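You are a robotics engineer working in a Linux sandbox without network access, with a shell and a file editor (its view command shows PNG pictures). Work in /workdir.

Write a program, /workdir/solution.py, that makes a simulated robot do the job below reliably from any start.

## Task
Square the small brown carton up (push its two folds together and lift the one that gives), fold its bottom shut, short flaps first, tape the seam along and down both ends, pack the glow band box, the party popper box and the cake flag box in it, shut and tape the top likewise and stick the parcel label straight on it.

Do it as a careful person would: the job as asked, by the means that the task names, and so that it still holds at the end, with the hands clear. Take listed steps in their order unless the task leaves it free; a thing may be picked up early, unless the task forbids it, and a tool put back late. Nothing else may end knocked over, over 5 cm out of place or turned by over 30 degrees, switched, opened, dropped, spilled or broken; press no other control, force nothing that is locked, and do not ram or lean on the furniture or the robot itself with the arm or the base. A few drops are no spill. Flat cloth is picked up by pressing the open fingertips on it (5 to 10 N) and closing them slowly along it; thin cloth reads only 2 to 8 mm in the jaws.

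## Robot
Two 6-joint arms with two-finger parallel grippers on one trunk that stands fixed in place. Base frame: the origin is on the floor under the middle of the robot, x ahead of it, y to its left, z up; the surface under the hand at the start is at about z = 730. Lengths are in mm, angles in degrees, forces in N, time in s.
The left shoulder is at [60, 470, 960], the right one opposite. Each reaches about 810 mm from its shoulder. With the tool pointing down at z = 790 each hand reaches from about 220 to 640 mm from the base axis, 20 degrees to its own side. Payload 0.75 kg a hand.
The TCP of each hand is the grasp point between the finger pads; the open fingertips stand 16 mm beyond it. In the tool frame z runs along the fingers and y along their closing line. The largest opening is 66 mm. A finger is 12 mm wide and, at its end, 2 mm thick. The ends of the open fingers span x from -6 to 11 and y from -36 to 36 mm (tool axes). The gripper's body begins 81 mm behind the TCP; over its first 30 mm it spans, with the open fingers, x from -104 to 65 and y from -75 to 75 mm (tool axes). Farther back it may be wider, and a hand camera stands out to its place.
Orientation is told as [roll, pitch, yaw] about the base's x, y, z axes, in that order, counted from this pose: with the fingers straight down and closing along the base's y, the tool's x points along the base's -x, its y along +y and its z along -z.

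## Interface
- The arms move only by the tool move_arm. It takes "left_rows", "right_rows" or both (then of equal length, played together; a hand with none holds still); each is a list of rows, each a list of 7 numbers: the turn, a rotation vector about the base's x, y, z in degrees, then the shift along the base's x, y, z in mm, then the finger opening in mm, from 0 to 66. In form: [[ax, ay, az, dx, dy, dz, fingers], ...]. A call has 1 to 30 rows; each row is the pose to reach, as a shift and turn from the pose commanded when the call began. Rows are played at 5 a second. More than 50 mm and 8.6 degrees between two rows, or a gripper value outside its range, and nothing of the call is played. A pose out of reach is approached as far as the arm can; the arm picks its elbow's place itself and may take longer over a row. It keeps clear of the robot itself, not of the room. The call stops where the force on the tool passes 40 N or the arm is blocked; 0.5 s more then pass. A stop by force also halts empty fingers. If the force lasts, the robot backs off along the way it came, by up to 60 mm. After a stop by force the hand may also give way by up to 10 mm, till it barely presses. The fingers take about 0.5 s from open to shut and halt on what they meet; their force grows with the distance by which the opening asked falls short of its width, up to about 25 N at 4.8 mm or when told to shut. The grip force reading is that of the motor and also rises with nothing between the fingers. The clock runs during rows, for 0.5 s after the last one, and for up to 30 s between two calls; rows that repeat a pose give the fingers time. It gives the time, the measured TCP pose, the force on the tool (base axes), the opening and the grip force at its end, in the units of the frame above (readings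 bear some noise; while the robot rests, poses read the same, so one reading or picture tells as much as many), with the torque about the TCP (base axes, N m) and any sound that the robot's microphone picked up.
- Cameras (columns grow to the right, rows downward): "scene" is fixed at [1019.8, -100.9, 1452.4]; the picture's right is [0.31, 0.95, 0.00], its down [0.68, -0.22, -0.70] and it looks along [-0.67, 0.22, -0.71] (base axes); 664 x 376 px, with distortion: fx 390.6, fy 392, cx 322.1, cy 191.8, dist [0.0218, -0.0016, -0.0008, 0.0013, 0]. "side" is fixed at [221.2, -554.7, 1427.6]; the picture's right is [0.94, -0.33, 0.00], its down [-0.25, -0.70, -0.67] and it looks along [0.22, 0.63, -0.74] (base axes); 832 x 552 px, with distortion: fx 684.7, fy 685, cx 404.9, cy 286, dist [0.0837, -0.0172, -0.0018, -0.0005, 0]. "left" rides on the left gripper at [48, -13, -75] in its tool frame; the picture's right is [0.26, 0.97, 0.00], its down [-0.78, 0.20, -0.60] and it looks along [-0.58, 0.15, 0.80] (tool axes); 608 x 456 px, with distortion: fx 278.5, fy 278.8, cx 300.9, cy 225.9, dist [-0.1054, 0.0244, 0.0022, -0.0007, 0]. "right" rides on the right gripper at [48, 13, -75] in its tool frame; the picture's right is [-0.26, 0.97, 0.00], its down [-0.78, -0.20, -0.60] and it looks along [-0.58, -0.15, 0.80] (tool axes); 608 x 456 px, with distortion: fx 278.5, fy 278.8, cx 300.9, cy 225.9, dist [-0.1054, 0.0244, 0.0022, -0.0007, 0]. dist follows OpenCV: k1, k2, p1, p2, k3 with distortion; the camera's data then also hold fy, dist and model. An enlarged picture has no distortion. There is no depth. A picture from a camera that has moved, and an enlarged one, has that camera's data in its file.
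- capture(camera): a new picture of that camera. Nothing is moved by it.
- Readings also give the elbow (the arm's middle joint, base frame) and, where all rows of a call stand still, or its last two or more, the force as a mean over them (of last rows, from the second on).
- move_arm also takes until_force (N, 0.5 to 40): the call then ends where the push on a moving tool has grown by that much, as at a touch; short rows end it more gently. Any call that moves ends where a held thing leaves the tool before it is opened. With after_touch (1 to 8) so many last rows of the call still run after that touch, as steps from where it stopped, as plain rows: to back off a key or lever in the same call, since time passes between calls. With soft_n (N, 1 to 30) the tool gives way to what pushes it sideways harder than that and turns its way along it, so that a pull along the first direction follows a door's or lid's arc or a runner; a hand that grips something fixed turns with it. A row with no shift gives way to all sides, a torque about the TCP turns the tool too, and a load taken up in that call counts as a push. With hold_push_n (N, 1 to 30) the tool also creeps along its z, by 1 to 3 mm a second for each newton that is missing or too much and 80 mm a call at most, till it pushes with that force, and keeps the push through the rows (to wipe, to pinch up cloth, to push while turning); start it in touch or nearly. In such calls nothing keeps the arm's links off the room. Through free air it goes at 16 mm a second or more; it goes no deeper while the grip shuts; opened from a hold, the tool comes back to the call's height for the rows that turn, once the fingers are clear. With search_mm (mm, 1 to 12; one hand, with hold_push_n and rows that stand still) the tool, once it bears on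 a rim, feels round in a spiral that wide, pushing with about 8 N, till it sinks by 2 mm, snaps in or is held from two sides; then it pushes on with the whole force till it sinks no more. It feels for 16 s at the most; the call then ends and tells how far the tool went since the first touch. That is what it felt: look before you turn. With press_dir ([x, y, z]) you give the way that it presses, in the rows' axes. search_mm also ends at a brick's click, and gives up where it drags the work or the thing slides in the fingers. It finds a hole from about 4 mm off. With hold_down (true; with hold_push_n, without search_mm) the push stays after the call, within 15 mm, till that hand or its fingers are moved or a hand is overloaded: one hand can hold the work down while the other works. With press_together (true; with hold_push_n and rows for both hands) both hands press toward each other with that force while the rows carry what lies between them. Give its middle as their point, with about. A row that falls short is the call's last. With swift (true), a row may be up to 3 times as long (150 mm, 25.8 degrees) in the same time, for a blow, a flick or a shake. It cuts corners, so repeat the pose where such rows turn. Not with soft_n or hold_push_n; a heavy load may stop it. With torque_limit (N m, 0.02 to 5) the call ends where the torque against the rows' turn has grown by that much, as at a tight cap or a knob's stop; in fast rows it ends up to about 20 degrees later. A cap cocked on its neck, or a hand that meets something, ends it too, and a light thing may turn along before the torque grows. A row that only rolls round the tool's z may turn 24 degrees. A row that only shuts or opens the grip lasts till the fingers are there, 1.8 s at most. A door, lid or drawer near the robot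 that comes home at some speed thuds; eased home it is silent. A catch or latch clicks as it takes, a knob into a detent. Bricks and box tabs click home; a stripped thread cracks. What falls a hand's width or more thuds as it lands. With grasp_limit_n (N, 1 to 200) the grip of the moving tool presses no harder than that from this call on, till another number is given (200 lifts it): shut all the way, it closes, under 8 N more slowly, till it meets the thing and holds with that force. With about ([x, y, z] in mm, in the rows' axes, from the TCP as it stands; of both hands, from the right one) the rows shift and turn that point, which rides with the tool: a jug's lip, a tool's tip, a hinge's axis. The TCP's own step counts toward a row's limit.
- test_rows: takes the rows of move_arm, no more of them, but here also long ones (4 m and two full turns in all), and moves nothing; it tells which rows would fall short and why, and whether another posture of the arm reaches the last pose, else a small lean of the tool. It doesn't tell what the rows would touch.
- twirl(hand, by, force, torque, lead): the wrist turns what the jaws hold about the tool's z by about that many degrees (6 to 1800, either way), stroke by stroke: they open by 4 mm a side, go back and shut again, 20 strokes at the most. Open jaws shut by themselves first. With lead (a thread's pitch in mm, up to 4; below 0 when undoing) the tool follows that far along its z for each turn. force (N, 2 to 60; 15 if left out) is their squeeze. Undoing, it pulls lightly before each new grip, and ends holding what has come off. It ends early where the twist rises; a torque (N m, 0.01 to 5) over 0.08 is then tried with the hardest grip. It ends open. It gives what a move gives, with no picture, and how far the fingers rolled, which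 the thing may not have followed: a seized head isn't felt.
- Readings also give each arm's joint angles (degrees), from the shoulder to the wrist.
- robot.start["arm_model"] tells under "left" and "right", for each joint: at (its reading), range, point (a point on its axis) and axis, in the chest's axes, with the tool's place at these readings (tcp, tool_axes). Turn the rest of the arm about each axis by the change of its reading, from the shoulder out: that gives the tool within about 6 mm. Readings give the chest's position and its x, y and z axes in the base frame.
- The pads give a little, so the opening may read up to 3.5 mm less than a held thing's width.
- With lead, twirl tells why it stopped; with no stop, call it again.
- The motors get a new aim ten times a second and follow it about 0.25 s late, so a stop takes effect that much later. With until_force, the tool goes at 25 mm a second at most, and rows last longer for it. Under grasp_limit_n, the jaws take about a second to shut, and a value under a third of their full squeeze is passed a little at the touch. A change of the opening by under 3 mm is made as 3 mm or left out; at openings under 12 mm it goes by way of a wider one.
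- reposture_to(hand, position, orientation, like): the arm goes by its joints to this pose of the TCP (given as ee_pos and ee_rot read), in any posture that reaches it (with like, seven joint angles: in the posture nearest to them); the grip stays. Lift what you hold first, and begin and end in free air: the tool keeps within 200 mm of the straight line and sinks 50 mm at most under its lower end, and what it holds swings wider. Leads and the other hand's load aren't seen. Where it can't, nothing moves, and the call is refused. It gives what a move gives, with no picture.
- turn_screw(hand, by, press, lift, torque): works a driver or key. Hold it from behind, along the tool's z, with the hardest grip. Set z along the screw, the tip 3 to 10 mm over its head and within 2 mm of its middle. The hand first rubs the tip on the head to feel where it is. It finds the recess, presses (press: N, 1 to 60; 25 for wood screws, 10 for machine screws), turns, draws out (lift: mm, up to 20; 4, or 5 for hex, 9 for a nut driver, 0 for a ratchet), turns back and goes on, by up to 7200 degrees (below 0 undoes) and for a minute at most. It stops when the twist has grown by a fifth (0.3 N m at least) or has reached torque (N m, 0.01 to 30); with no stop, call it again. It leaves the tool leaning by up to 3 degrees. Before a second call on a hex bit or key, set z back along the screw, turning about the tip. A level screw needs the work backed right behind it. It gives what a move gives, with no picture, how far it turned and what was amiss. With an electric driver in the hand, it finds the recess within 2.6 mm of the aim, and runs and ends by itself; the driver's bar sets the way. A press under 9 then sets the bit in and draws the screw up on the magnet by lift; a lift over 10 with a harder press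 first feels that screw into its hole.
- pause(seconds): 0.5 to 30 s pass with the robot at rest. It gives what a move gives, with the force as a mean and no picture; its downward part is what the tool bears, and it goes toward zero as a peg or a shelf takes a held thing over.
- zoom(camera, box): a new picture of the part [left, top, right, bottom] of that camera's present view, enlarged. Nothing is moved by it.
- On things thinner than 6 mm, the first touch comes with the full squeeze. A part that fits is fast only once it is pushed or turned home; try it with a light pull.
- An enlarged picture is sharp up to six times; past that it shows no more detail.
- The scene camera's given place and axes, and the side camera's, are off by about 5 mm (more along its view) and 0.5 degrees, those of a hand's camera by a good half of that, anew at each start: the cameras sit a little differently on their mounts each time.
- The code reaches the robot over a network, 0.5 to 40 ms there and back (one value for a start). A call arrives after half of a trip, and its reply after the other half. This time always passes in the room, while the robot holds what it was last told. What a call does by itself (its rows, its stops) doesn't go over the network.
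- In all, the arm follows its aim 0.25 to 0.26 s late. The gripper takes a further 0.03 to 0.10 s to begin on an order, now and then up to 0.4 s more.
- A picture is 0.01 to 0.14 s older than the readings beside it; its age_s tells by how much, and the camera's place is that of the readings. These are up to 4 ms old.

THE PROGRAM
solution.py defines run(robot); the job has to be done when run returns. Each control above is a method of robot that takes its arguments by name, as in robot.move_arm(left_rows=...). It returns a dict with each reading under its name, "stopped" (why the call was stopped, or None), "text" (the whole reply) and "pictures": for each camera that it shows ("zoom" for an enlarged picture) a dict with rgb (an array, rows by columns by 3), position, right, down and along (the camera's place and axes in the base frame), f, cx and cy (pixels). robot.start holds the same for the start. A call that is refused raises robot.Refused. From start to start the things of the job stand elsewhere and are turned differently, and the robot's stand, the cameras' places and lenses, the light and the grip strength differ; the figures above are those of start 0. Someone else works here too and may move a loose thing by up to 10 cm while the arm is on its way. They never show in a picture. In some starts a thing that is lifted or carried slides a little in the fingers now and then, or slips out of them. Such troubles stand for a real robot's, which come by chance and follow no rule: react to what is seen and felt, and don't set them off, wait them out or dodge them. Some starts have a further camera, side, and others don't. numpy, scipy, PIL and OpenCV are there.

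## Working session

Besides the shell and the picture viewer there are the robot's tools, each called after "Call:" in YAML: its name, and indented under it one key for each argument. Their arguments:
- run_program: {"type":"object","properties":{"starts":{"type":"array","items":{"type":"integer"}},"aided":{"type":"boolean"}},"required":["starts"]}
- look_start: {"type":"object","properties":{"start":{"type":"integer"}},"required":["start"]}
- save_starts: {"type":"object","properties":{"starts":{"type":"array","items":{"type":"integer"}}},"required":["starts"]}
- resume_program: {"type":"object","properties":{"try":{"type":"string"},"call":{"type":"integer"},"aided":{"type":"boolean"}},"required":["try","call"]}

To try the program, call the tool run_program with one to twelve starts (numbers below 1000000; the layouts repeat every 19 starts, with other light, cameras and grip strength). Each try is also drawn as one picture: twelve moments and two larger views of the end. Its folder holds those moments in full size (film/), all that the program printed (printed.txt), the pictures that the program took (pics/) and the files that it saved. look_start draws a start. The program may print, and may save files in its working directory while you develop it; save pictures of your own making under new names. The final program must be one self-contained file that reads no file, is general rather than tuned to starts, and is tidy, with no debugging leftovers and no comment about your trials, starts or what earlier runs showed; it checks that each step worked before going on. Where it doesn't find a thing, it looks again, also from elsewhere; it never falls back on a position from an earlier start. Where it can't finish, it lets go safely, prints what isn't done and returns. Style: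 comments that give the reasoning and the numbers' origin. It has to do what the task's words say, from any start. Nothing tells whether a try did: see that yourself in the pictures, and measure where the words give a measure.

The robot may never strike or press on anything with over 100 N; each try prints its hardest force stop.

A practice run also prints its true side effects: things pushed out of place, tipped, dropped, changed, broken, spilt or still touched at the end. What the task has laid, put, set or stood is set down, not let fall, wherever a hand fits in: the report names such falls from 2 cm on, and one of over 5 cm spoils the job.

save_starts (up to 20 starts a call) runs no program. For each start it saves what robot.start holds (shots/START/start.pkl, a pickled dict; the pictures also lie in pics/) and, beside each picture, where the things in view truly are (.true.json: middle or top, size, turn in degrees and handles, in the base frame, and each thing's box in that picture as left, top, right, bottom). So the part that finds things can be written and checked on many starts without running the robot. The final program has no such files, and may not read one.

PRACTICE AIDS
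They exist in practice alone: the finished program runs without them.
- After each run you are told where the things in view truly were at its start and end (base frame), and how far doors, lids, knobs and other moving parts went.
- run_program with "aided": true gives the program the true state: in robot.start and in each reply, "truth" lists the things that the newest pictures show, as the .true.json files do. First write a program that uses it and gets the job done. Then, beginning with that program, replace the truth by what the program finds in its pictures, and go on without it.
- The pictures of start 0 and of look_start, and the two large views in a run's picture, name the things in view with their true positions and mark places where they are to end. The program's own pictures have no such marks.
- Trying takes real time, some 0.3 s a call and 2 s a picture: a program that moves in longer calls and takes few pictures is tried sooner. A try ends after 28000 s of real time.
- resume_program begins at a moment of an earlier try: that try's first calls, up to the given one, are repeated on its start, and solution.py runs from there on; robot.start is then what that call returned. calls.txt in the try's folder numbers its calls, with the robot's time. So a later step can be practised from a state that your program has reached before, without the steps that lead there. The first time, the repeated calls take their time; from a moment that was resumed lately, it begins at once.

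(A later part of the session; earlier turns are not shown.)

```bash
cd /workdir && sed -n 245,352p w/job.py && sed -n 675,825p w/job.py
```

```text
    place = carton.c + 80 * carton.u + (52 + up) * Z
    return {'left': (*tip(place, lean(carton.az + 180, tilt), (7, 0, 16)), 66, -force * Z)}


def gun_grasp(gun, raised=0.):
    """The upright tool on the gun's handle, which has been raised by that angle about the gun's nose. 206 from the nose
    the fingers clear the roll, and the tail is still long enough to meet the gripper."""
    nose = gun.centre + gun.R @ vec(150, -18, -29)
    return nose + gun.R @ Ry(raised) @ vec(-206, 0, 24), gun.R @ DOWN @ Rz(180)


def reachable_gun(gun):
    """The gun, turned about its grip by as little as keeps the last joint off its stop during the lift.
    Jaws that close askew by that much turn the gun with them."""
    for twist in (0, 3, -3, 6, -6, 9, -9, 12, -12):
        grip = gun_grasp(gun)[0]
        turned = Gun(grip + Rz(twist) @ (gun.centre - grip), Rz(twist) @ gun.R)
        way = [solve('right', *gun_grasp(turned, raised)) for raised in (0, 40, 70)]
        if min(margin(q) for q in way) > 5.5 and way[0][5] * way[-1][5] > 0:
            return turned
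    raise Trouble('the tape gun is out of reach')


def gun_stop(held, roller, az, slope, force=(0, 0, 0)):
    """The tool pose that puts the gun's roller at a place, bound for az, with the handle raised by slope. The force is
    wanted at the roller; the gun's weight of 3.5 N comes on top."""
    ahead = heading(az)
    x, y = -cos(slope) * ahead - sin(slope) * Z, cos(slope) * Z - sin(slope) * ahead
    R = np.column_stack([x, y, np.cross(x, y)]) @ held.R.T
    p = roller - R @ held.at(Gun.ROLLER)
    return {'right': (p, R, 0, wrench(vec(*force), roller - p) + wrench(3.5 * Z, R @ held.at(Gun.WEIGHT)))}


def label_stop(edge, az, grasp, along=0., up=0., opening=34, pitch=25., back=0.):
    """The left fingertips by the label's free edge; the label runs toward az. grasp holds the hand's heading from that
    direction and its roll. The pads pitch about the label's cross axis only, as its edge can't twist."""
    R = turn(heading(az + 90) * pitch) @ lean(az + grasp[0], 90, grasp[1])
    return {'left': (*tip(edge + along * heading(az) + up * Z - back * heading(az + grasp[0]), R), opening)}


def dab_stop(place, up, force=0.):
    """The shut right fingertips over a place on the label."""
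    return {'right': (*tip(place + up * Z, lean(90, 20), (7, 0, 16)), 0, -force * Z)}


class Packer(Watcher):
    """The job. `again` counts the tries at the present step, and `put_back` tells how to set a load down."""

    # The pinch's way along and over the label's free edge. Peeling, it takes 15 of the edge and goes up and back, so
    # that the label comes off bit by bit. Laying, it comes down till the drooping far end sticks, and follows the label
    # as that flattens.
    PEEL = ((15, 6), (15, 16), (12, 35), (5, 60), (-10, 90), (-20, 120))
    LAY = ((27, 90), (27, 60), (27, 45), (22, 35), (17, 22), (15, 10), (14, 4))
    # For each box: the hand, its place in the carton (along u and v), the tool's tilt toward the robot and toward the
    # hand's own side, and how far its middle lies ahead of the TCP. The long box lies along the far wall and the others
    # end to end before it. Tilt and grip keep the gripper's body off the standing flaps.
    PACKING = {'glow band box': ('right', 0, 44, 20, 10, 0), 'party popper box': ('left', 53, -23, -10, 4, -28),
               'cake flag box': ('left', -60, -23, -10, 20, 30)}

    def __init__(self, robot):
        super().__init__(robot)
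        self.gun_home = self.held_gun = self.pinch = None
        self.gun_astray, self.put_back, self.again = False, {}, 0

    def steps(self):
        """One hand has to hold the flaps down while the other tapes, so each seam is taped in two overlapping halves,
        from the middle down an end, with the carton turned round in between."""
        return [('looking round', self.calibrate), ('squaring the carton', self.square),
                ('standing it bottom up', self.stand_up),
                ('folding the short bottom flaps', self.fold_short), ('shutting the bottom', self.shut),
                ('taping the bottom', self.tape_half), ('turning it round', self.turn_round),
                ('taping the rest of the bottom', self.tape_half), ('turning it over', self.turn_over),
                ('spreading the top flaps', self.spread),
                *((f'packing the {name}', lambda name=name: self.pack(name)) for name in BOXES),
                ('folding the short top flaps', self.fold_short), ('shutting the top', self.shut),
                ('taping the top', self.tape_half), ('turning it round', self.turn_round),
                ('taping the rest of the top', self.tape_half),
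                ('taking the label', self.take_label), ('sticking it on', self.stick_label)]

    def attempt(self, name, step):
        """Try a step up to four times, each new try beginning with free hands and a look at the carton."""
        for self.again in range(4):
            try:
                if self.again:
                    self.let_go(keep=self.pinch is not None)
                    if self.carton:
                        self.see_carton()
                step()
                return True
            except Exception as trouble:
                print(f'Trouble with {name}: {trouble}')
        return False

    def let_go(self, keep=False):
        """Ease all pushes, draw low hands back along their fingers and up, and put loads back unless they are to be
        kept. Where a hand can't go back 60, less will do."""
        for h in HANDS[::-1]:
            (p, R), empty = self.goal(h), self.load[h] is None
            eased = {h: (p, R, min(66, self.width(h) + 12) if empty else None, 0 * Z)}
            for back in (60, 30, 0) * int(p[2] < TABLE + 300):
                with contextlib.suppress(Trouble):
                    self.move([eased] * 3 + [{h: (p - back * R[:, 2] + up * Z,)} for up in (10, 70)], step=12,
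                              **{'grasp_limit_n': 200} if empty else {})
                    break
            if self.load[h] is not None and not keep:
                self.put_back[h]()

    # ------------------------------------------------------------ squaring
    # ------------------------------------------------------------ tape

    def wind(self, tool_down_to):
        """Turn the wrist with the gun hanging under the upright tool, where its weight keeps it on its stop."""
        q = solve('right', vec(370, -400, 1030), DOWN)
        for roll in (self.aim['right'][5], tool_down_to):
            self.travel({'right': np.r_[q[:5], roll]})

    def take_gun(self):
        """Take the gun by its handle. Held softly, with 14 N, it pivots between the pads as the hand lifts the handle
        about the nose; once it lies against its stop, the grip is made firm. So the roller's place in the hand is
        known."""
        h = 'right'
        for _ in range(3):
            seen = self.see('tape gun', h, self.things['tape gun'].yaw)
            gun = reachable_gun(seen)
            p, R = gun_grasp(gun)
            self.approach({h: (p + 70 * Z, R, 66)})
            if not self.still_there('tape gun', h):
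                continue
            # Its home is where it was found, or where someone else has put it since; not where it was dropped.
            if not self.gun_astray and (self.gun_home is None or norm(seen.centre - self.gun_home.centre) > 35):
                self.gun_home = seen
            self.gun_astray, self.put_back[h] = True, self.put_gun
            self.move([{h: (p + 35 * Z, R, 50)}, {h: (p,)}], step=12)
            self.settle(h)
            self.move([{h: (p, R, 0)}] * 5, grasp_limit_n=14)
            # The handle is 22 wide, and the pads give by up to 3.5.
            if 17 < self.width(h) < 29:
                self.held_gun = HeldGun.hanging(HeldGun.STOP)
                self.load[h], self.room['tape gun'] = self.held_gun.balls(), []
                try:
                    self.move([{h: (gun_grasp(gun, a)[0] + 10 * Z,)} for a in (10, 20, 30, 40, 55)], step=12)
                    self.move([{h: ()}] * 3 + [{h: (gun_grasp(gun, 70)[0] + 10 * Z,)}], step=12, grasp_limit_n=200)
                    self.shift(h, 50 * Z - 40 * unit((p - shoulder(h)) * (X + Y)))
                    if self.width(h) > 17:
                        return
                except Dropped:
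                    pass
                self.load[h] = None
                self.note('tape gun', gun)
            self.move([{h: (None, None, 50)}] * 3)
            self.shift(h, 70 * Z)
        raise Trouble('the tape gun can not be picked up')

    def put_gun(self):
        """Set the gun down nose first, as it was lifted. It has to end well within the 50 mm and 30 degrees allowed."""
        h, home, gun = 'right', self.gun_home, reachable_gun(self.gun_home)
        p, R = gun_grasp(gun, 55)
        for tries_left in (2, 1, 0):
            self.wind(solve(h, p, R)[5])
            self.approach({h: (p + 60 * Z, R, 0)})
            self.move([{h: (p + 25 * Z,)}] + [{h: (gun_grasp(gun, a)[0],)} for a in range(50, -1, -10)], step=11)
            self.settle(h)
            self.move([{h: (None, None, 50)}] * 3)
            self.load[h] = None
            self.shift(h, 90 * Z)
            self.note('tape gun', gun)
            seen = self.see('tape gun', h, gun.yaw)
            if norm(seen.centre - home.centre) < 30 and abs(wrap(seen.yaw - home.yaw)) < 20:
                self.gun_astray = False
                return
            if tries_left:
                self.take_gun()
        raise Trouble('the tape gun is not back in its place')

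    def tape_half(self):
        """Tape the right half of the seam and that end wall, while the left hand holds the flaps down with 20 N."""
        if norm(self.carton.place - SPOT[:2]) > 40 or abs(self.carton.az - 84) > 10:
            self.let_go()
            self.see_carton()
            self.shove(SPOT, 84 - self.carton.az)
        carton = self.carton
        if not self.push['left'].any():
            self.arrive(hold_stop(carton, 65))
            self.move([hold_stop(carton, 12), hold_stop(carton, 0, 5), hold_stop(carton, 0, 20)], step=6)
            self.note('carton', carton.but(upper=(90, 90, 90, 90)))
        self.take_gun()
        for _ in range(3):
            if not self.aim_gun() or self.strip():
                break
        self.put_gun()
        self.go('left', self.goal('left')[0] + 3 * Z, push=0 * Z, step=6)
        self.shift('left', 70 * Z)
        tape = tape_along(self.see_carton(), self.carton)
        # Places 7 to 11 lie on the right half of the top, and 12 and 13 on the end wall below it.
        if tape[8:12].all():
            self.note('carton', self.carton.but(upper=(90, 90, 90, 90), taped=True))
        if not tape[7:14].all():
            raise Trouble('the tape has not stuck all the way')

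    def gun_at(self, along, up, slope, force=0 * Z, az=None, aside=0.):
        """The roller's axis so far along the seam and over the carton's upper face, bound for the right end."""
        carton = self.carton
        roller = carton.c + along * carton.u + aside * carton.v + (52.5 + up) * Z
        return gun_stop(self.held_gun, roller, (az or carton.az) + 180, slope, force)

    def aim_gun(self):
        """Bring the gun over the carton and see how it sits in the hand. False if it has swung off its stop."""
        h, ready = 'right', self.gun_at(-90, 50, 15)
        if self.aim[h][5] < 60:
            self.wind(solve(h, *ready[h][:2])[5])
        self.approach(ready)
        self.move([ready])
        seen = fit_held_gun([self.picture(k) for k in HANDS], self.pose(h))
        if seen and seen.hang > 42:
            self.held_gun = HeldGun.hanging(seen.hang, 0, *(seen.centre @ seen.R)[::2])
        return seen and seen.hang > 42

    def strip(self):
        """Lay one strip and tear it off; True if tape was heard to unroll both on the top and on the wall.

        It begins 15 beyond the middle, so that the halves overlap. The roller touches at up = 12; it is sent deeper,
        because the gun gives between the pads."""
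        h, at, u = 'right', self.gun_at, self.carton.u
        square = min(self.carton.az + self.carton.shear - 90, 95)
        self.move([at(15, 40, 15)], step=25)
        self.settle(h)
        self.heard = []
        self.move([at(15, 12, 15), at(15, -10, 15, -7 * Z)], step=4)
        self.move([at(-104, -10, 15, -7 * Z)], step=6)
        on_top = self.heard.count('rip') > 2 and 'snap' not in self.heard
        self.move([at(-112, 2, 15, -6 * Z), at(-138.5, 5, 12)], step=4, twist=3)
        # The roller's axis when it touches the end wall: half the carton's length and its own radius.
        wall = -125.5
        # Tape that doesn't catch on the wall is tried again a little to either side.
        for aside in (-3, -17, 11):
            self.move([at(wall - 13, -11, 5, 0 * u, square, aside)], step=4, twist=3)
            self.heard = []
            for _ in range(4):
                # Feel for the wall. The left hand leans against the roller's push, so that the carton stays.
                self.move([{**at(wall, -11, 5, 9 * u, square, aside), 'left': (None, None, None, -20 * Z - 4 * u)}],
                          step=3)
                p, R = self.pose(h)
                off = (p + R @ self.held_gun.at(Gun.ROLLER) - self.carton.c) @ u - wall
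                wall += min(off, 4)
                if abs(off) < 1.5:
                    break
            self.move([at(wall, -56, 5, 9 * u, square, aside)], step=4)
            on_wall = self.heard.count('rip') > 1
            self.move([{**at(wall - 10, -56, 5, 0 * u, square, aside), 'left': (None, None, None, -20 * Z)}], step=8)
            if on_wall or not on_top:
                break
        # Drawn away from the wall, the tape is cut by the gun.
        self.move([at(wall - 110, -20, 10, az=min(self.carton.az, 84))], step=8)
        self.shift(h, 40 * u + 90 * Z)
        return on_top and on_wall

    # ------------------------------------------------------------ packing

    def spread(self):
```

```bash
cd /workdir && cat w/core.py
```

```text
"""Make up a carton, pack three boxes in it, tape it shut and label it.

The readings lie degrees off and the joints are soft, so the arms first calibrate themselves on pictures of the room.
From then on things are found by fitting their edges in the hand cameras' pictures, and forces are made by commanding
the joints beyond a contact. Each step ends with a look at its result and is tried again if that is not as it should be.

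The file goes from the bottom up: geometry, the arms, shapes and ways between them, the cameras, finding things, looking
and, at its end, the job (Packer.steps). Units are mm, degrees and N in the base frame. The robot's figures come from
its description and its arm model. The sizes of things are their measured ones; where they lie is always found by sight.
"""
import contextlib
import copy
import functools
import itertools
import re

import cv2
import numpy as np
from scipy import sparse
from scipy.sparse.csgraph import connected_components
from scipy.spatial.distance import cdist
from scipy.spatial.transform import Rotation

HANDS = ('left', 'right')
# The sign of y on a hand's own side.
SIDE = {'left': 1, 'right': -1}
OTHER = {'left': 'right', 'right': 'left'}
X, Y, Z = np.eye(3)
# The tool's axes with the fingers straight down, and the height of the table, both as the task gives them.
DOWN = np.diag([-1., 1, -1])
TABLE = 730.


class Trouble(Exception):
    """A step did not work."""


class Stopped(Trouble):
    """The robot ended a move early."""


class Dropped(Trouble):
    """What a hand carried has left it."""


# ---------------------------------------------------------------- geometry

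def turn(vector):
    """The rotation matrix of a rotation vector."""
    return Rotation.from_rotvec(np.asarray(vector, float), degrees=True).as_matrix()


def rotvec(R):
    return Rotation.from_matrix(R).as_rotvec(degrees=True)


def Rx(a):
    c, s = cos(a), sin(a)
    return np.array([[1, 0, 0], [0, c, -s], [0, s, c]])


def Ry(a):
    c, s = cos(a), sin(a)
    return np.array([[c, 0, s], [0, 1, 0], [-s, 0, c]])


def Rz(a):
    c, s = cos(a), sin(a)
    return np.array([[c, -s, 0], [s, c, 0], [0, 0, 1]])


def cos(a):
    return np.cos(np.radians(a))


def sin(a):
    return np.sin(np.radians(a))


def atan2(y, x):
    return np.degrees(np.arctan2(y, x))


def wrap(a, period=360.):
    """An angle brought to within half a period of zero."""
    return (a + period / 2) % period - period / 2


def norm(v):
    return float(np.linalg.norm(v))


def unit(v):
    return np.asarray(v, float) / norm(v)


def vec(*values):
    return np.array(values, float)


def heading(az):
    """The level direction at that angle from the base's x."""
    return vec(cos(az), sin(az), 0)


def lean(az, tilt, roll=0.):
    """Tool axes with the fingers tilted from straight down toward az. Unless rolled, they close across that way."""
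    return Rz(az) @ Ry(-tilt) @ DOWN @ Rz(roll)


def tip(place, R, at=(0, 0, 16)):
    """The TCP pose that brings the point `at` of the tool to a place; the fingertips stand 16 beyond the TCP."""
    return place - R @ vec(*at), R


def tool(z, y):
    """Tool axes from the way the fingers point and, roughly, their closing line."""
    z = unit(z)
    y = unit(y - z * (z @ y))
    return np.column_stack([np.cross(y, z), y, z])


# ---------------------------------------------------------------- the arms

# The joints are waist, shoulder, elbow, forearm roll, wrist bend and tool roll. Waist and rolls count the other way in
# the left arm.
SIGN = {'left': -1, 'right': 1}
# Ranges and lengths are those of the arm model; the elbow stands 60 off the upper arm's line.
LIMITS = np.array([[-175, 175], [-104, 70], [2, 178], [-175, 175], [-105, 126], [-175, 175]], float)
UPPER, KINK, FORE, HAND = np.hypot(60, 300), atan2(60, 300), 300., 199.7
# N m for each degree that a joint is kept from its command: the force reading over the deflection.
STIFFNESS = np.array([3.6, 7., 5.5, 1.3, 2., .25])
# How far the trunk truly stands from where it is read, as calibration finds it.
STAND = np.zeros(3)


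def shoulder(h):
    return vec(60, -470 * SIGN[h], 960) + STAND


def links(h, q):
    """Elbow, wrist, TCP and tool axes at these joint angles."""
    s = SIGN[h]
    upper = Rz(s * q[0]) @ Ry(q[1])
    fore = upper @ Ry(q[2])
    elbow = shoulder(h) + upper @ vec(60, 0, 300)
    wrist = elbow + FORE * fore[:, 2]
    R = fore @ Rz(s * q[3]) @ Ry(q[4]) @ Rz(s * q[5])
    return elbow, wrist, wrist + HAND * R[:, 2], R


def forward(h, q):
    return links(h, q)[2:]


def inverse(h, p, R, near=None):
    """Joint angles for a tool pose, or None. The wrist bends forward, or the way that is nearest to `near`."""
    s = SIGN[h]
    w = p - HAND * R[:, 2] - shoulder(h)
    c = (w @ w - UPPER ** 2 - FORE ** 2) / (2 * UPPER * FORE)
    if abs(c) > 1:
        return None
    bend, waist = np.degrees(np.arccos(c)), atan2(w[1], w[0])
    rise = atan2(np.hypot(w[0], w[1]), w[2]) - atan2(FORE * sin(bend), UPPER + FORE * c)
    M = (Rz(waist) @ Ry(rise + bend)).T @ R
    q = vec(s * waist, rise - KINK, bend + KINK, s * atan2(M[1, 2], M[0, 2]),
            np.degrees(np.arccos(np.clip(M[2, 2], -1, 1))), s * atan2(M[2, 1], -M[2, 0]))
    if near is None:
        return q
    return min((near + wrap(o - near) for o in (q, flip(q))), key=lambda o: np.abs(o - near).sum())


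def flip(q):
    """The same tool pose with the wrist bent the other way."""
    return wrap(q * vec(1, 1, 1, 1, -1, 1) + vec(0, 0, 0, 180, 0, 180))


def solve(h, p, R, flipped=False):
    q = inverse(h, p, R)
    return flip(q) if flipped and q is not None else q


def wrench(force, at=(0, 0, 0)):
    """Force and torque (N m) about the TCP, of a force that acts so far from it."""
    return np.r_[force, np.cross(at, force) / 1000]


def give(h, q, push):
    """How far each joint must be commanded beyond a contact for the tool to exert a wrench there."""
    if not np.any(push):
        return np.zeros(6)
    p, R = forward(h, q)
    moved = [forward(h, q + step) for step in np.eye(6) * .01]
    levers = np.array([np.r_[(p1 - p) / 1000, np.radians(rotvec(R1 @ R.T))] for p1, R1 in moved]) / np.radians(.01)
    return levers @ push / STIFFNESS


def margin(q):
    """The degrees left in the joint that is nearest to its limit."""
    return -180. if q is None else float(min((q - LIMITS[:, 0]).min(), (LIMITS[:, 1] - q).min()))


class Arms:
    """Moves in true coordinates, on arms that sag, stick and read wrong.

    For each hand: a true joint angle is its reading plus `offset`, `aim` is the true posture wanted, and `sent` is the
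    command that brings the arm there. `sense` tells on which side of its friction each joint lies (-1 to 1), `push` is
    the wrench that the tool is to exert, and `load` is the shape of what it carries.

    A way is a list of stops. A stop gives for one hand or both (TCP, tool axes, opening, push); what is None or left
    out stays as it was."""

    def __init__(self, robot):
        self.robot, self.last, STAND[:] = robot, robot.start, 0
        self.offset = {h: np.zeros(6) for h in HANDS}
        self.friction = {h: np.ones(6) for h in HANDS}
        self.sag = {h: np.zeros(6) for h in HANDS}
        self.grip = {h: self.last[h + '_width'] for h in HANDS}
        self.load = dict.fromkeys(HANDS)
        self.aim, self.push, self.sent, self.sense, self.trim, self.unsure = {}, {}, {}, {}, {}, {}
        self.heard = []
        for h in HANDS:
            self.adopt(h)

    def call(self, name, **arguments):
        """Call a control and keep its readings and sounds. Returns why it fell short, if it did."""
        try:
            self.last = getattr(self.robot, name)(**arguments)
        except self.robot.Refused as refusal:
            raise Trouble(f'the robot refused a move: {refusal}')
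        self.heard += ' '.join(re.findall(r'heard: (.*)', self.last['text'])).replace(',', ' ').split()
        short = re.search(r'\w+ hand out of reach.*', self.last['text'])
        return self.last['stopped'] or short and short.group()

    def reading(self, h):
        """The joint readings. They are rounded to 0.1 degree, a millimetre at the hand, so the pose reading refines
        them."""
        # The third of the seven angles belongs to a joint that these arms don't have.
        coarse = np.delete(np.array(self.last[h + '_joint angles'], float), 2)
        R = Rotation.from_euler('xyz', self.last[h + '_ee_rot'], degrees=True).as_matrix() @ DOWN
        fine = inverse(h, self.last[h + '_ee_pos'] + STAND, R, coarse)
        return coarse if fine is None or np.abs(fine - coarse).max() > .5 else fine

    def joints(self, h):
        return self.reading(h) + self.offset[h]

    def pose(self, h):
        return forward(h, self.joints(h))

    def goal(self, h):
        return forward(h, self.aim[h])

    def error(self, h):
        """How far the TCP is from its goal: a millimetre or two in free air, more where something holds it back."""
        return self.pose(h)[0] - self.goal(h)[0]

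    def width(self, h):
        return self.last[h + '_width']

    def adopt(self, h):
        """Take the posture as it is for the aim, as the robot does after a stop."""
        self.aim[h], self.sent[h], self.unsure[h] = self.joints(h), self.reading(h), True
        self.sense[h], self.trim[h], self.push[h] = np.zeros(6), np.zeros(6), np.zeros(6)

    def correct(self, h, offset):
        self.aim[h], self.offset[h] = self.aim[h] + offset - self.offset[h], offset

    def lag(self, h, q, sense):
        """By how many degrees the joints come to rest off their command. Gravity pulls shoulder, elbow and wrist down,
        the shoulder the more the farther out the wrist is, and friction leaves each joint short by a band. The figures
        are the joints' measured rest errors; gauge adapts them to this robot."""
        out = np.hypot(*(links(h, q)[1] - shoulder(h))[:2])
        middle = vec(0, .11 + .0023 * out, .385, 0, .075, 0) + self.sag[h]
        band = vec(.205, .62 + .00077 * out, .505, .3, .295, .3) * self.friction[h]
        return middle - sense * band + self.trim[h]

    def gauge(self):
        """Swing all joints 1.5 degrees either way, which is more than the band, to measure friction and sag."""
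        home, lags, model = dict(self.aim), [], []
        for side in (1, -1):
            self.play([{h: (home[h] + side * t, self.grip[h], np.zeros(6)) for h in HANDS}
                       for t in (-1, -.5, 0, .5, 1, 1.3, 1.5, 1.5)])
            lags.append({h: self.reading(h) - self.sent[h] for h in HANDS})
            model.append({h: self.lag(h, self.aim[h], side) for h in HANDS})
        for h in HANDS:
            self.friction[h] *= np.clip((lags[1][h] - lags[0][h]) / (model[1][h] - model[0][h]), .4, 2)
            self.sag[h] += np.clip((lags[0][h] + lags[1][h] - model[0][h] - model[1][h]) / 2, -.4, .4)

    def jump(self, h, q):
        """Go to a posture by the joints. Rows are relative, so this is the only move that can bend the wrist over or
        make the command exactly known again after a stop."""
        sense, self.trim[h] = np.clip(self.sense[h] + (q - self.aim[h]) / .05, -1, 1), np.zeros(6)
        sent = q - self.offset[h] - self.lag(h, q, sense)
        p, R = forward(h, sent)
        stopped = self.call('reposture_to', hand=h, position=(p - STAND).tolist(), like=np.insert(sent, 2, 0).tolist(),
                            orientation=Rotation.from_matrix(R @ DOWN).as_euler('xyz', degrees=True).tolist())
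        self.aim[h], self.sent[h], self.sense[h], self.unsure[h] = q, sent, sense, False
        if stopped or np.abs(self.joints(h) - q).max() > 6:
            self.adopt(h)
            raise Stopped(f'the {h} arm did not take its posture')

    def plan(self, way, step, twist):
        """Joint rows along the straight lines between stops, at most `step` mm, `twist` degrees and 4 N apart."""
        hands = [h for h in HANDS if any(h in stop for stop in way)]
        now = {h: (*self.goal(h), self.grip[h], self.push[h]) for h in hands}
        q, rows = dict(self.aim), []
        for stop in way:
            to = {h: [a if b is None else b for a, b in zip(now[h], (*stop.get(h, ()), *[None] * 4))] for h in hands}
            for h in hands:
                to[h][3] = to[h][3] if len(to[h][3]) == 6 else wrench(to[h][3])
            spin = {h: rotvec(to[h][1] @ now[h][1].T) for h in hands}
            count = int(max(max(norm(to[h][0] - now[h][0]) / step, norm(spin[h]) / twist,
                                norm(to[h][3] - now[h][3]) / 4) for h in hands) - 1e-6) + 1
            for t in np.arange(1, count + 1) / count:
                for h in hands:
                    p = now[h][0] + t * (to[h][0] - now[h][0])
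                    q[h] = inverse(h, p, turn(t * spin[h]) @ now[h][1], q[h])
                    if q[h] is None or margin(q[h] - self.offset[h]) < 1:
                        raise Trouble(f'the {h} arm does not reach {np.round(p)}')
                rows.append({h: (q[h], *(now[h][k] + t * (to[h][k] - now[h][k]) for k in (2, 3))) for h in hands})
            now = to
        return rows

    def play(self, rows, **options):
        """Play rows of true postures, with what push, offset, sag and friction add to their commands."""
        hands = list(rows[0])
        sent, sense, steps = dict(self.sent), dict(self.sense), []
        wish = {h: self.aim[h] + give(h, self.aim[h], self.push[h]) for h in hands}
        for row in rows:
            before = dict(sent)
            for h, (q, _, push) in row.items():
                q = q + give(h, q, push)
                sense[h] = np.clip(sense[h] + (q - wish[h]) / .05, -1, 1)
                wish[h], sent[h] = q, q - self.offset[h] - self.lag(h, q, sense[h])
            ends = [(forward(h, before[h]), forward(h, sent[h])) for h in hands]
            # A row may be 50 mm and 8.6 degrees long, and a call 30 rows.
            parts = int(max(max(norm(b[0] - a[0]) / 48, norm(rotvec(b[1] @ a[1].T)) / 8.3) for a, b in ends)) + 1
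            for t in np.arange(1, parts + 1) / parts:
                steps.append({h: (before[h] + t * (sent[h] - before[h]), sense[h], *row[h]) for h in hands})
        held = {h: (self.sent[h], self.sense[h], self.aim[h], self.grip[h], self.push[h]) for h in HANDS}
        for _ in range(len(steps) // 30 + 6):
            batch, arguments = steps[:30], {}
            for h in batch[0]:
                p0, R0 = forward(h, self.sent[h])
                poses = [(*forward(h, s[h][0]), s[h][3]) for s in batch]
                arguments[h + '_rows'] = [np.r_[rotvec(R @ R0.T), p - p0, np.clip(g, 0, 66)].tolist()
                                          for p, R, g in poses]
            stopped = self.call('move_arm', **arguments, **options)
            if stopped:
                for h in HANDS:
                    self.adopt(h)
                if 'left the tool' not in stopped:
                    raise Stopped(stopped)
                for h in HANDS:
                    if self.load[h] is not None and self.width(h) < 8:
                        self.load[h] = None
                        raise Dropped(stopped)
                # The robot also reports a loss when fingers only leave a thing that they pressed on. Then go on.
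                row = re.search(r'row (\d+)', stopped)
                steps = [{**held, **s} for s in steps[min(int(row.group(1)) if row else 1, len(steps)) - 1:]]
                continue
            for h in batch[0]:
                self.sent[h], self.sense[h], self.aim[h], self.grip[h], self.push[h] = batch[-1][h]
            steps = steps[30:]
            if not steps:
                return
        raise Stopped('the move was ended again and again')

    def move(self, way, step=40., twist=7., **options):
        self.play(self.plan(way, step, twist), **options)

    def go(self, h, p=None, R=None, g=None, push=None, **options):
        self.move([{h: (p, R, g, push)}], **options)

    def shift(self, h, by, **options):
        self.go(h, self.goal(h)[0] + by, **options)

    def settle(self, *hands, within=.7, tries=2):
        """Trim away what error is left in free air; one of 8 mm or more means a contact. A joint that has to come back
        is first taken 0.4 degrees past its aim, so that it arrives from the same side of its friction."""
        for _ in range(tries):
            back, there = {}, {}
            for h in hands:
                if within < norm(self.error(h)) < 8:
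                    miss = self.aim[h] - self.joints(h)
                    side = np.where(self.sense[h] < 0, -1., 1.)
                    again = (miss * side < -.03) | (np.abs(self.sense[h]) < 1)
                    self.trim[h] = self.trim[h] - np.clip(miss, -.6, .6)
                    back[h] = (self.aim[h] - .4 * side * again, self.grip[h], self.push[h])
                    there[h] = (self.aim[h], self.grip[h], self.push[h])
            if back:
                self.play([back, back, there])
```

```bash
cd /workdir && grep -n "class Gun" -A75 w/room.py; grep -n "def fit_held_gun" -A45 w/find.py; grep -n "def tape_along" -A35 w/find.py; cat w/dev2.py
```

```text
44:class Gun(Block):
45-    """The tape gun; its x runs from the handle to the nose and its z along the roll's axis."""
46-
47-    # The middles of the tape roll and of the pressing roller (radius 12), and the centre of gravity.
48-    ROLL, ROLLER, WEIGHT = (38, 8.5, 0), (141.5, -50.5, 0), (35, -5, 0)
49-
50-    def __init__(self, centre, R):
51-        super().__init__(centre, R, (307, 125, 58))
52-
53-    def blocks(self):
54-        """Head and handle."""
55-        return [self.part((69, 0, 0), (170, 125, 58)), self.part((-88, -17, 0), (132, 22, 32))]
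56-
57-    def balls(self):
58-        """Handle, roller, roll, and the parts that guide and cut the tape."""
59-        parts = lattice(range(-140, -20, 20), [-17], [0], 15) + lattice([141.5], [-50.5], (-17, 0, 17), 13)
60-        parts += [(38 + 36 * cos(a), 8.5 + 36 * sin(a), z, 18) for a in range(0, 360, 30) for z in (-10, 10)]
61-        parts += lattice([131], [-28], (-17, 0, 17), 10) + [(110, -40, -20, 12), (80, -35, -20, 12)]
62-        return moved(np.array(parts, float), self.centre, self.R)
63-
64-
65-class HeldGun(Gun):
66-    """The gun between the pads. Its weight swings it about the closing line till its tail meets the gripper."""
67-
68-    # The angle by which it has swung then.
69-    STOP = 48.5
70-
71-    @classmethod
72-    def hanging(cls, angle, pry=0., along=63., across=8.):
73-        """The gun in the tool's axes: swung by an angle, pried against the pads, and slid between them."""
74-        R = Ry(-angle) @ Rx(180) @ Rz(pry)
75-        return cls(R @ vec(along, 16.5, across), R)
76-
77-    @property
78-    def hang(self):
79-        return atan2(self.R[2, 0], self.R[0, 0])
80-
81-
82-class Carton:
83-    """The carton as twelve plates. Its long walls run along u, which points left; v points away from the robot.
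84-
85-    shear is the angle between its walls (2 when flat). upper holds the angles of the left, far, right and near flap of
86-    the end that is up (or that faces the robot while it lies), and lower is that of the other end's flaps; 90 is shut.
87-    c is its middle: 52 over the table when it stands shut, 126 when it stands on open flaps."""
88-
89-    def __init__(self, place, az, lying=False, shear=90., upper=(0, 0, 0, 0), lower=0., taped=False):
90-        self.place, self.az, self.lying = vec(*place[:2]), az, lying
91-        self.shear, self.upper, self.lower, self.taped = shear, vec(*upper), lower, taped
92-        self.u, self.v = heading(az), heading(az - 90)
93-        self.c = vec(*self.place, TABLE + (3.5 + 75 * sin(shear) if lying else 52 if lower else 126))
94-
95-    def but(self, **changes):
96-        names = 'place', 'az', 'lying', 'shear', 'upper', 'lower', 'taped'
97-        return Carton(**{**{name: getattr(self, name) for name in names}, **changes})
98-
99-    @property
100-    def centre(self):
101-        return self.c
102-
103-    def moved(self, shift, R):
104-        return self.but(place=self.place + shift[:2], az=self.az + rotvec(R)[2])
105-
106-    def blocks(self):
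107-        """Each wall and its two flaps. Inside it measures 220 x 150 x 101, the card is 3.5 thick and the flaps are 76
108-        long. The short flaps hinge 46.2 from the middle and the long ones, which lie over them, 50.3."""
109-        R, x, y = Rz(self.az - 90) @ Ry(-90 * self.lying), 75 * sin(self.shear), 75 * cos(self.shear)
110-        corners = np.array([(-x, 110 + y, 0), (x, 110 - y, 0), (x, -110 - y, 0), (-x, y - 110, 0)]) @ R.T
111-        up, plates = R[:, 2], []
112-        for k, (a, b) in enumerate(zip(corners, np.roll(corners, -1, 0))):
113-            along, length, hinge = unit(b - a), norm(b - a), (46.2, 50.3)[k % 2]
114-            out = np.cross(up, along)
115-            middle = self.c + (a + b) / 2 + 1.75 * out
116-            plates.append(Block(middle, np.column_stack([along, out, up]), (length, 3.5, 101)))
117-            for end, angle in ((up, self.upper[k]), (-up, self.lower)):
118-                reach = cos(angle) * end - sin(angle) * out
119-                axes = np.column_stack([along, np.cross(reach, along), reach])
376:def fit_held_gun(views, pose):
377-    """The gun in the tool's axes, or None. Any swing is as likely as another; pry and slip are rather small."""
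378-    def placed(how):
379-        gun = HeldGun.hanging(*how)
380-        return HeldGun(pose[0] + pose[1] @ gun.centre, pose[1] @ gun.R)
381-
382-    def merit(how, blur):
383-        odd = norm((how - vec(how[0], 0, 63, 8)) / (10, 10, 10, 5))
384-        return support(views, COLOURS['tape gun'], *outline(placed(how)), blur).sum() - 3 * odd ** 2
385-
386-    grid = [vec(angle, pry, along, 8)
387-            for angle in range(9, 64, 3) for pry in (-6, -3, 0, 3, 6) for along in (58, 66, 74)]
388-    steps = (1.5, 0, 0, 0), (0, 1.5, 0, 0), (0, 0, 4, 0), (0, 0, 0, 3), (1, 0, 0, 3.5)
389-    how = max(climb(merit, start, steps) for start in sorted(grid, key=lambda how: -merit(how, 4.))[:3])[1]
390-    return best_of('tape gun', views, [placed(how)]) and HeldGun.hanging(*how)
391-
392-
393-def refine_carton(views, guess, reach, swing):
394-    """The carton's place, shear and flap angles, beginning with a guess."""
395-    def merit(option, part=slice(None)):
396-        """Marks that agree by less than 0.25 count against it, and so does a flap far from its guess."""
397-        blocks = option.blocks()
398-        found = support(views, CARD, np.vstack([block_marks(block) for block in blocks[part]]), blocks, 1.5)
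399-        return (found - .25).sum() - np.abs(option.upper - guess.upper) @ (.25, .04, .25, .04)
400-
401-    def sheared(shear):
402-        """While it lies, most of what is seen is the upper wall, so that one is kept in its place."""
403-        shift = carton.lying * 75 * (cos(shear) - cos(carton.shear))
404-        return carton.but(shear=shear, place=carton.place + shift * carton.u[:2])
405-
406-    carton = slide(views, CARD, guess, reach, swing)
407-    for changes, wide in ((np.arange(-24, 25, 4), True), (np.arange(-4, 5, 2), False)):
408-        if guess.shear > 15 and not guess.lower:
409-            carton = max((sheared(carton.shear + change / 2) for change in changes), key=merit)
410-        # The long flaps first; the short ones show only while those are open.
411-        for k in (1, 3, 0, 2) * (not guess.lying and not guess.taped):
412-            if k % 2 or max(carton.upper[1::2]) < 45:
413-                angles = np.arange(-30, 96 if k % 2 else 126, 5) if wide else carton.upper[k] + changes
414-                carton = max((carton.but(upper=np.where(np.arange(4) == k, angle, carton.upper)) for angle in angles),
415-                             key=lambda option: merit(option, slice(3 * k + 1, 3 * k + 2)))
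416-        carton = slide(views, CARD, carton, changes[-1] / 2, changes[-1] / 6)
417-    return carton
418-
419-
420-def fit_carton(views, guess):
421-    """The carton as the pictures show it, or None. If it isn't as expected, it is sought farther off,
329:def tape_along(views, carton):
330-    """Whether there is tape at 15 places along the seam, from the left end wall over the top to the right one.
331-    Tape has at least 23 % more red to its blue than the card beside it, and bare card at most 8 %."""
332-    ends = [[(carton.c + s * 113.7 * carton.u + z * Z, s * carton.u) for z in (5, 20, 35)] for s in (1, -1)]
333-    top = [(carton.c + along * carton.u + 52 * Z, Z) for along in range(100, -101, -25)]
334-    found = []
335-    for place, normal in ends[0] + top + ends[1][::-1]:
336-        contrasts = [0]
337-        for view in views:
338-            # Four spots on the tape, which is 48 wide, and four beside it.
339-            pixels = view.project(place + vec(-14, -8, 8, 14, -50, -40, 40, 50)[:, None] * carton.v)
340-            colour, free = np.log(sample(balanced(view), pixels) + .02), sample(view.free, pixels) > 0
341-            red = colour[:, 0] - colour[:, 2]
342-            if unit(view.p - place) @ normal > .25 and min(free[:4].sum(), free[4:].sum()) > 1:
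343-                contrasts.append(np.median(red[:4][free[:4]]) - np.median(red[4:][free[4:]]))
344-        found.append(max(contrasts) > .14)
345-    return np.array(found)
346-
347-
348-def climb(merit, start, steps):
349-    """Follow a merit uphill, in ever smaller steps on ever sharper edges. Returns the merit and the place reached."""
350-    for blur, size in ((3., 1), (1.5, .5), (1., .25)):
351-        best = merit(start, blur)
352-        for step in [*size * np.array(steps), *-size * np.array(steps)] * 3:
353-            while (value := merit(start + step, blur)) > best:
354-                best, start = value, start + step
355-    return best, tuple(start)
356-
357-
358-def height_error(views):
359-    """How much higher than they are the pictures show the gun and the boxes. Features of the room can't tell how high
360-    both arms stand together; things of known height on the table can."""
361-    def error(name, thing):
362-        marks, blocks = outline(thing)
363-        shown = [(view, in_sight(view, marks, blocks)) for view in showing(views, thing.centre, 10)]
364-


# ================= development harness (not part of the final program)
import pickle, os, sys, time, copy, traceback
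_log=open('log.txt','w') if os.getcwd().startswith('/workdir/runs') else sys.stdout
def log(*a): _log.write(' '.join(str(x) for x in a)+'\n'); _log.flush()
def F(v,n=0): return str(np.round(np.asarray(v,float),n).tolist()).replace('.0,',',').replace('.0]',']').replace(', ',',')
class Spy:
    def __init__(s,robot): s.robot=robot; s.Refused=robot.Refused; s.start=robot.start; s.n=0; s.tr={}; s.fresh={}; s.shots=0; s.t0=time.time(); s.take(robot.start)
    def take(s,r):
        s.new={t['name'].replace('small brown ',''):t for t in r.get('truth',[])}
        for k,t in s.new.items():
            o=s.tr.get(k)
            if o and 'carton' not in k and P.__dict__.get('step',0)<13 and 'size' in t and norm(vec(*t['centre'])-o['centre'])>25 and not any(v is not None for v in P.load.values()): log(f'#{s.n}   moved',k,o['centre'],t['centre'],t['yaw'])
        s.tr.update(s.new)
    def __getattr__(s,name):
        def call(**a):
            r=getattr(s.robot,name)(**a); s.n+=1; s.take(r)
            if name in('capture','zoom'): s.shots+=1; return r
            if r['stopped']: log(f'#{s.n} STOPPED',r['stopped'][:90])
            if 'out of reach' in r['text']: log(f'#{s.n} STOPPED short',re.search(r'\w+ hand out of reach.*',r['text']).group()[:170])
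            if name=='reposture_to' and P.__dict__.get('step',0): log(f'#{s.n} jump',a['hand'])
            f=sys._getframe(1)
            while f and f.f_code.co_name in('call','play','move','go','shift','<lambda>'): f=f.f_back
            s.where=f'{f.f_code.co_name}:{f.f_lineno}'
            return r
        return call
FITS=[]; TRACE=open('trace.txt','w') if _log is not sys.stdout else open(os.devnull,'w')
_play=Arms.play
def play(self,rows,**k):
    n=len(self.heard); before=dict(self.sent),{h:self.reading(h) for h in HANDS}
    try:
        _play(self,rows,**k)
        for h in rows[0]: LAGS.append(dict(h=h,where=S.where,step=P.step,sent=self.sent[h],read=self.reading(h),sense=self.sense[h],aim=self.aim[h],trim=self.trim[h],push=self.push[h],load=self.load[h] is not None,sent0=before[0][h],read0=before[1][h],rows=np.array([r[h][0] for r in rows[-4:]]),n=len(rows)))
    finally:
        L=self.last; TRACE.write(f"#{S.n} {S.where} "+' '.join(f"{h[0]} p={F(self.pose(h)[0])} e={F(self.error(h),1)} F={F(L[h+'_contact_force'])} w={L[h+'_width']}" for h in rows[0])+' '+' '.join(self.heard[n:])+'\n'); TRACE.flush()
Arms.play=play
_picture=Watcher.picture
def picture(self,h):
    v=_picture(self,h); v.truth=S.new; v.index=S.shots; v.call=S.n; v.state=dict(step=P.step,tool={k:self.pose(k) for k in HANDS},width={k:self.width(k) for k in HANDS},room=copy.copy(self.room)); SHOTS.append(v)
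    for k in range(26*0,len(SHOTS)-(40 if P.step==0 else 14)):
        if not isinstance(SHOTS[k],dict): SHOTS[k]=bare(SHOTS[k])
    return v
Watcher.picture=picture; SHOTS=[]
def bare(v):
    if isinstance(v,dict): return v
    d=dict(v.__dict__); d.pop('rgb'); d['free']=cv2.imencode('.png',d['free'])[1]; return {k:x for k,x in d.items() if not k.startswith('_')}
def plain(o):
    if isinstance(o,(Block,Carton,Rig)): return ('obj',type(o).__name__,plain(o.__dict__))
    if isinstance(o,dict): return {k:plain(v) for k,v in o.items()}
    if isinstance(o,(list,tuple)): return type(o)(plain(v) for v in o)
    return o
def live(o):
    if isinstance(o,tuple) and len(o)==3 and isinstance(o[0],str) and o[0]=='obj': x=object.__new__(globals()[o[1]]); x.__dict__.update(live(o[2])); return x
    if isinstance(o,dict): return {k:live(v) for k,v in o.items()}
    if isinstance(o,(list,tuple)): return type(o)(live(v) for v in o)
    return o
def true_thing(name,T):
    t=T.get({'tape gun':'red tape gun'}.get(name,name))
    if not t: return None
    if name=='tape gun': return Gun(t['centre'],Rz(t['yaw']))
    if name=='label feeder':
        return Feeder(vec(*t['centre'][:2],776.5),Rz(t['yaw']+90))
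    return Block(t['centre'],Rz(t['yaw']),t['size'])
def true_carton(T,guess):
    t=T.get('carton')
    if not t: return None
    az=guess.az+wrap(t['yaw']-guess.az,180); c=vec(*t['centre']); u,v=heading(az),heading(az-90)
    a=[T[k]['now'] for k in('carton right wall','carton left wall') if k in T]+[180-T[k]['now'] for k in('carton back wall',) if k in T]; a=a[0] if a else guess.shear
    if t['tilt']<45 or t['tilt']>135:
        lower=guess.lower; g=guess.but(lying=True,az=az,shear=a if not lower else 90.,place=c-(75*cos(a)*u if not lower else 0))
    else:
        s=np.sign((guess.c-c)@v); e=1 if s>0 else -1; own=heading(t['yaw']+180)
        g=guess.but(lying=False,az=az,place=c+s*(1.75+75*sin(a))*v-75*cos(a)*own,shear=a if (own@u)*s>0 else 180-a)
    up=list(guess.upper); ends='top' if guess.lower else 'bottom'
    for k,f in T.items():
        if k.endswith(ends+' flap') and not g.lying:
            d=vec(*f['centre'])-g.c; short='left' in k or 'right' in k
            up[(0 if d@u>0 else 2) if short else (1 if d@v>0 else 3)]=f['now']
    return g.but(upper=up)
HPRY=10.3
def true_held(T,pose):
    t=T.get('red tape gun')
    if not t: return None
    p,R=pose; c=(t['centre']-p)@R; d=(vec(*t['centre'])-t['handles'][0])@R
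    return HeldGun(c,Ry(-atan2(d[2],d[0]))@Rx(180)@Rz(-atan2(d[1],np.hypot(d[0],d[2]))-HPRY))
def merged(views):
    T={}
    for v in views: T.update(v.truth)
    return T
def tell(o):
    if o is None: return 'None'
    if isinstance(o,Carton): return f"{F(o.place,1)} az {o.az:.1f} sh {o.shear:.0f} {F(o.upper)}"
    if isinstance(o,HeldGun): return f"{F(o.centre,1)} hang {o.hang:.1f} pry {-np.degrees(np.arcsin(o.R[1,0])):.1f}"
    return f"{F(o.centre,1)} yaw {o.yaw:.1f}"
REAL={k:globals().get(k) for k in('find_things','fit_carton','fit_thing','stays','fit_held_gun')}
USE=set(REAL); _strangers=strangers
def strangers(views,things): return DRY_OTHERS if DRY else _strangers(views,things)
DRY_OTHERS=[]
def record(kind,views,guess,true,*args,name=''):
    FITS.append(plain(dict(kind=kind,name=name,views=[v.index for v in views],guess=guess,true=true,step=P.step,call=S.n,pose=P.pose('right'))))
    got=None
    if REAL[kind] and not DRY:
        t=time.time(); got=REAL[kind](*args); t=time.time()-t
    if DRY: log(f'#{S.n} {name or kind[4:]}',tell(guess))
    else:
        W=got if kind!='fit_held_gun' or not got else HeldGun(args[1][0]+args[1][1]@got.centre,args[1][1]@got.R)
        log(f'#{S.n} {name or kind[4:]} v{views[-1].index}',tell(got),f'r{rating(name or ("carton" if kind=="fit_carton" else "tape gun"),views,W):.2f}' if got else '','| true',tell(true),f'{t:.0f}s' if t>2 else '')
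    return got if kind in USE and not DRY else true
def fit_carton(views,guess): return record('fit_carton',views,guess,guess if DRY else true_carton(merged(views[-2:]),guess),views,guess)
def fit_thing(name,views,guess,boards): return record('fit_thing',views,guess,guess if DRY else true_thing(name,merged(views[-1:])),name,views,guess,boards,name=name)
def fit_held_gun(views,pose): return record('fit_held_gun',views,P.held_gun,P.held_gun if DRY else true_held(merged(views),pose),views,pose)
def stays(name,views,thing):
    T=merged(views); t=true_carton(T,thing) if name=='carton' else true_thing(name,T)
    FITS.append(plain(dict(kind='stays',name=name,views=[v.index for v in views],guess=thing,true=t,step=P.step,call=S.n)))
    if DRY: return True
    got=REAL['stays'](name,views,thing); off=norm(t.centre-thing.centre) if t else 0
    if not got or off>12: log(f'#{S.n} stays',name,got,f'true off {off:.0f}',f'r{rating(name,views,slide(views,COLOURS[name],thing,9,3)):.2f}')
    return got
_he=height_error
def height_error(views):
    if DRY: return 0.
    e=_he(views); log('   height error',e); return e
_tape=tape_along
def tape_along(views,carton):
    if DRY: return np.ones(15,bool)
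    t=_tape(views,carton); log('   tape',''.join('.#'[int(x)] for x in t)); return t
def find_things(views):
    T=S.tr; out={k:true_thing(k,T) for k in(*BOXES,'tape gun','label feeder','order board','tape gun board')}
    out['carton']=true_carton(T,Carton((400,0),90.,True,2.)); g=out['glow band box']
    if out['tape gun'] is None: out['tape gun']=Gun(vec(*g.at((59.5,-120,0))[:2],768),g.R)
    if out['tape gun board'] is None: out['tape gun board']=Block(vec(*g.at((60.5,-90,0))[:2],734.5),g.R,(350,240,9))
    g=out['party popper box']
    if out['label feeder'] is None: out['label feeder']=Feeder(vec(*g.at((0,141,0))[:2],776.5),g.R@Rz(90))
    if out['order board'] is None: out['order board']=Block(vec(*g.at((0,40,0))[:2],734.5),g.R,(160,340,9))
    FITS.append(plain(dict(kind='find_things',views=[v.index for v in views],true=out)))
    pass
    if REAL['find_things'] and not DRY:
        got=REAL['find_things'](views)
        log('  ',*[f'{k[:6]}:'+(F((got[k].centre-out[k].centre)[:2]) if k in got else 'MISSING') for k in out])
        if 'find_things' in USE: return got
    return out
Carton.taped=False
def print(*a):
    e=sys.exc_info()[1]
    if DRY and e: raise e
    log('TROUBLE',f'#{S.n}',*a,*([[f'{f.name}:{f.lineno}' for f in traceback.extract_tb(e.__traceback__)][1:]] if e else []))
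    if not DRY: dump()
_inside,_label=lies_inside,fit_label
def lies_inside(name,views,carton):
    if DRY: return True
    r=_inside(name,views,carton); log('   inside',r); return r
def fit_label(views,guess,reach):
    if DRY: return guess if reach>9 else None
    r=_label(views,guess,reach); t=[x for k,x in merged(views).items() if 'label' in k and 'feeder' not in k]
    log('   label',tell(r),'guess',tell(guess),r and f"r{support(views,('white',),*outline(r)).mean():.2f}",[(x['centre'],x['yaw'],x.get('tilt')) for x in t]); return r
DRY=False; RESUME=None; UNTIL=99; STATES={}
KEYS={}; LAGS=[]
def dump(): pickle.dump(KEYS,open('keys.pkl','wb')); pickle.dump(dict(lags=LAGS,states=STATES,fits=FITS,shots=plain([bare(v) for v in SHOTS])),open('state.pkl','wb'))
def run(robot):
    global P,S
    P=Packer.__new__(Packer); P.load={}; S=Spy(robot); S.where=''; Packer.__init__(P,S); first=0
    if robot.start['clock']>1:
        import glob
        key=lambda r:np.r_[r['left_joint angles'],r['right_joint angles']]
        for f in sorted(glob.glob('/workdir/runs/*/keys.pkl'))[::-1]:
            c=[(np.abs(q-key(robot.start)).max()+abs(t-robot.start['clock'])/20,k) for k,(t,q) in pickle.load(open(f,'rb')).items()]
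            if min(c)[0]<1.5 and os.path.dirname(f)!=os.getcwd() and (not RESUME or any(r in f for r in RESUME)): break
        else: log('no state'); return
        d=pickle.load(open(f.replace('keys','state'),'rb'))['states']; first=min(c)[1]; log('resumed',f,first,round(min(c)[0],2))
        S.n,S.tr,state=d[first]; P.__dict__.update(live(state)); STAND[:]=state.get('STAND',0); STATES.update({k:v for k,v in d.items() if k<first})
        KEYS.update({k:v for k,v in pickle.load(open(f,'rb')).items() if k<first})
    try:
        for k,(name,step) in list(enumerate(P.steps()))[first:UNTIL]:
            P.step=k; P.STAND=STAND.copy(); STATES[k]=copy.deepcopy((S.n,S.tr,plain({a:b for a,b in P.__dict__.items() if a not in('robot','last','put_back')})))
            KEYS[k]=(P.last['clock'],np.r_[P.last['left_joint angles'],P.last['right_joint angles']])
            log(f'== {k} {name} at call {S.n}, {time.time()-S.t0:.0f}s',__import__('resource').getrusage(0).ru_maxrss//1024,'MB')
            if not P.attempt(name,step): P.let_go(); raise Trouble('gave up')
            if not DRY: dump()
        STATES[k+1]=copy.deepcopy((S.n,S.tr,plain({a:b for a,b in P.__dict__.items() if a not in('robot','last','put_back')})))
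        KEYS[k+1]=(P.last['clock'],np.r_[P.last['left_joint angles'],P.last['right_joint angles']])
        log(f'== done at call {S.n}, {time.time()-S.t0:.0f}s')
    except Exception as e: log('FAILED',f'#{S.n}',repr(e),[f'{f.name}:{f.lineno}' for f in traceback.extract_tb(e.__traceback__)][1:]) if not isinstance(e,Stopped) else log('FAILED',f'#{S.n}',[f'{f.name}:{f.lineno}' for f in traceback.extract_tb(e.__traceback__)][1:])
    if not DRY: dump()
```

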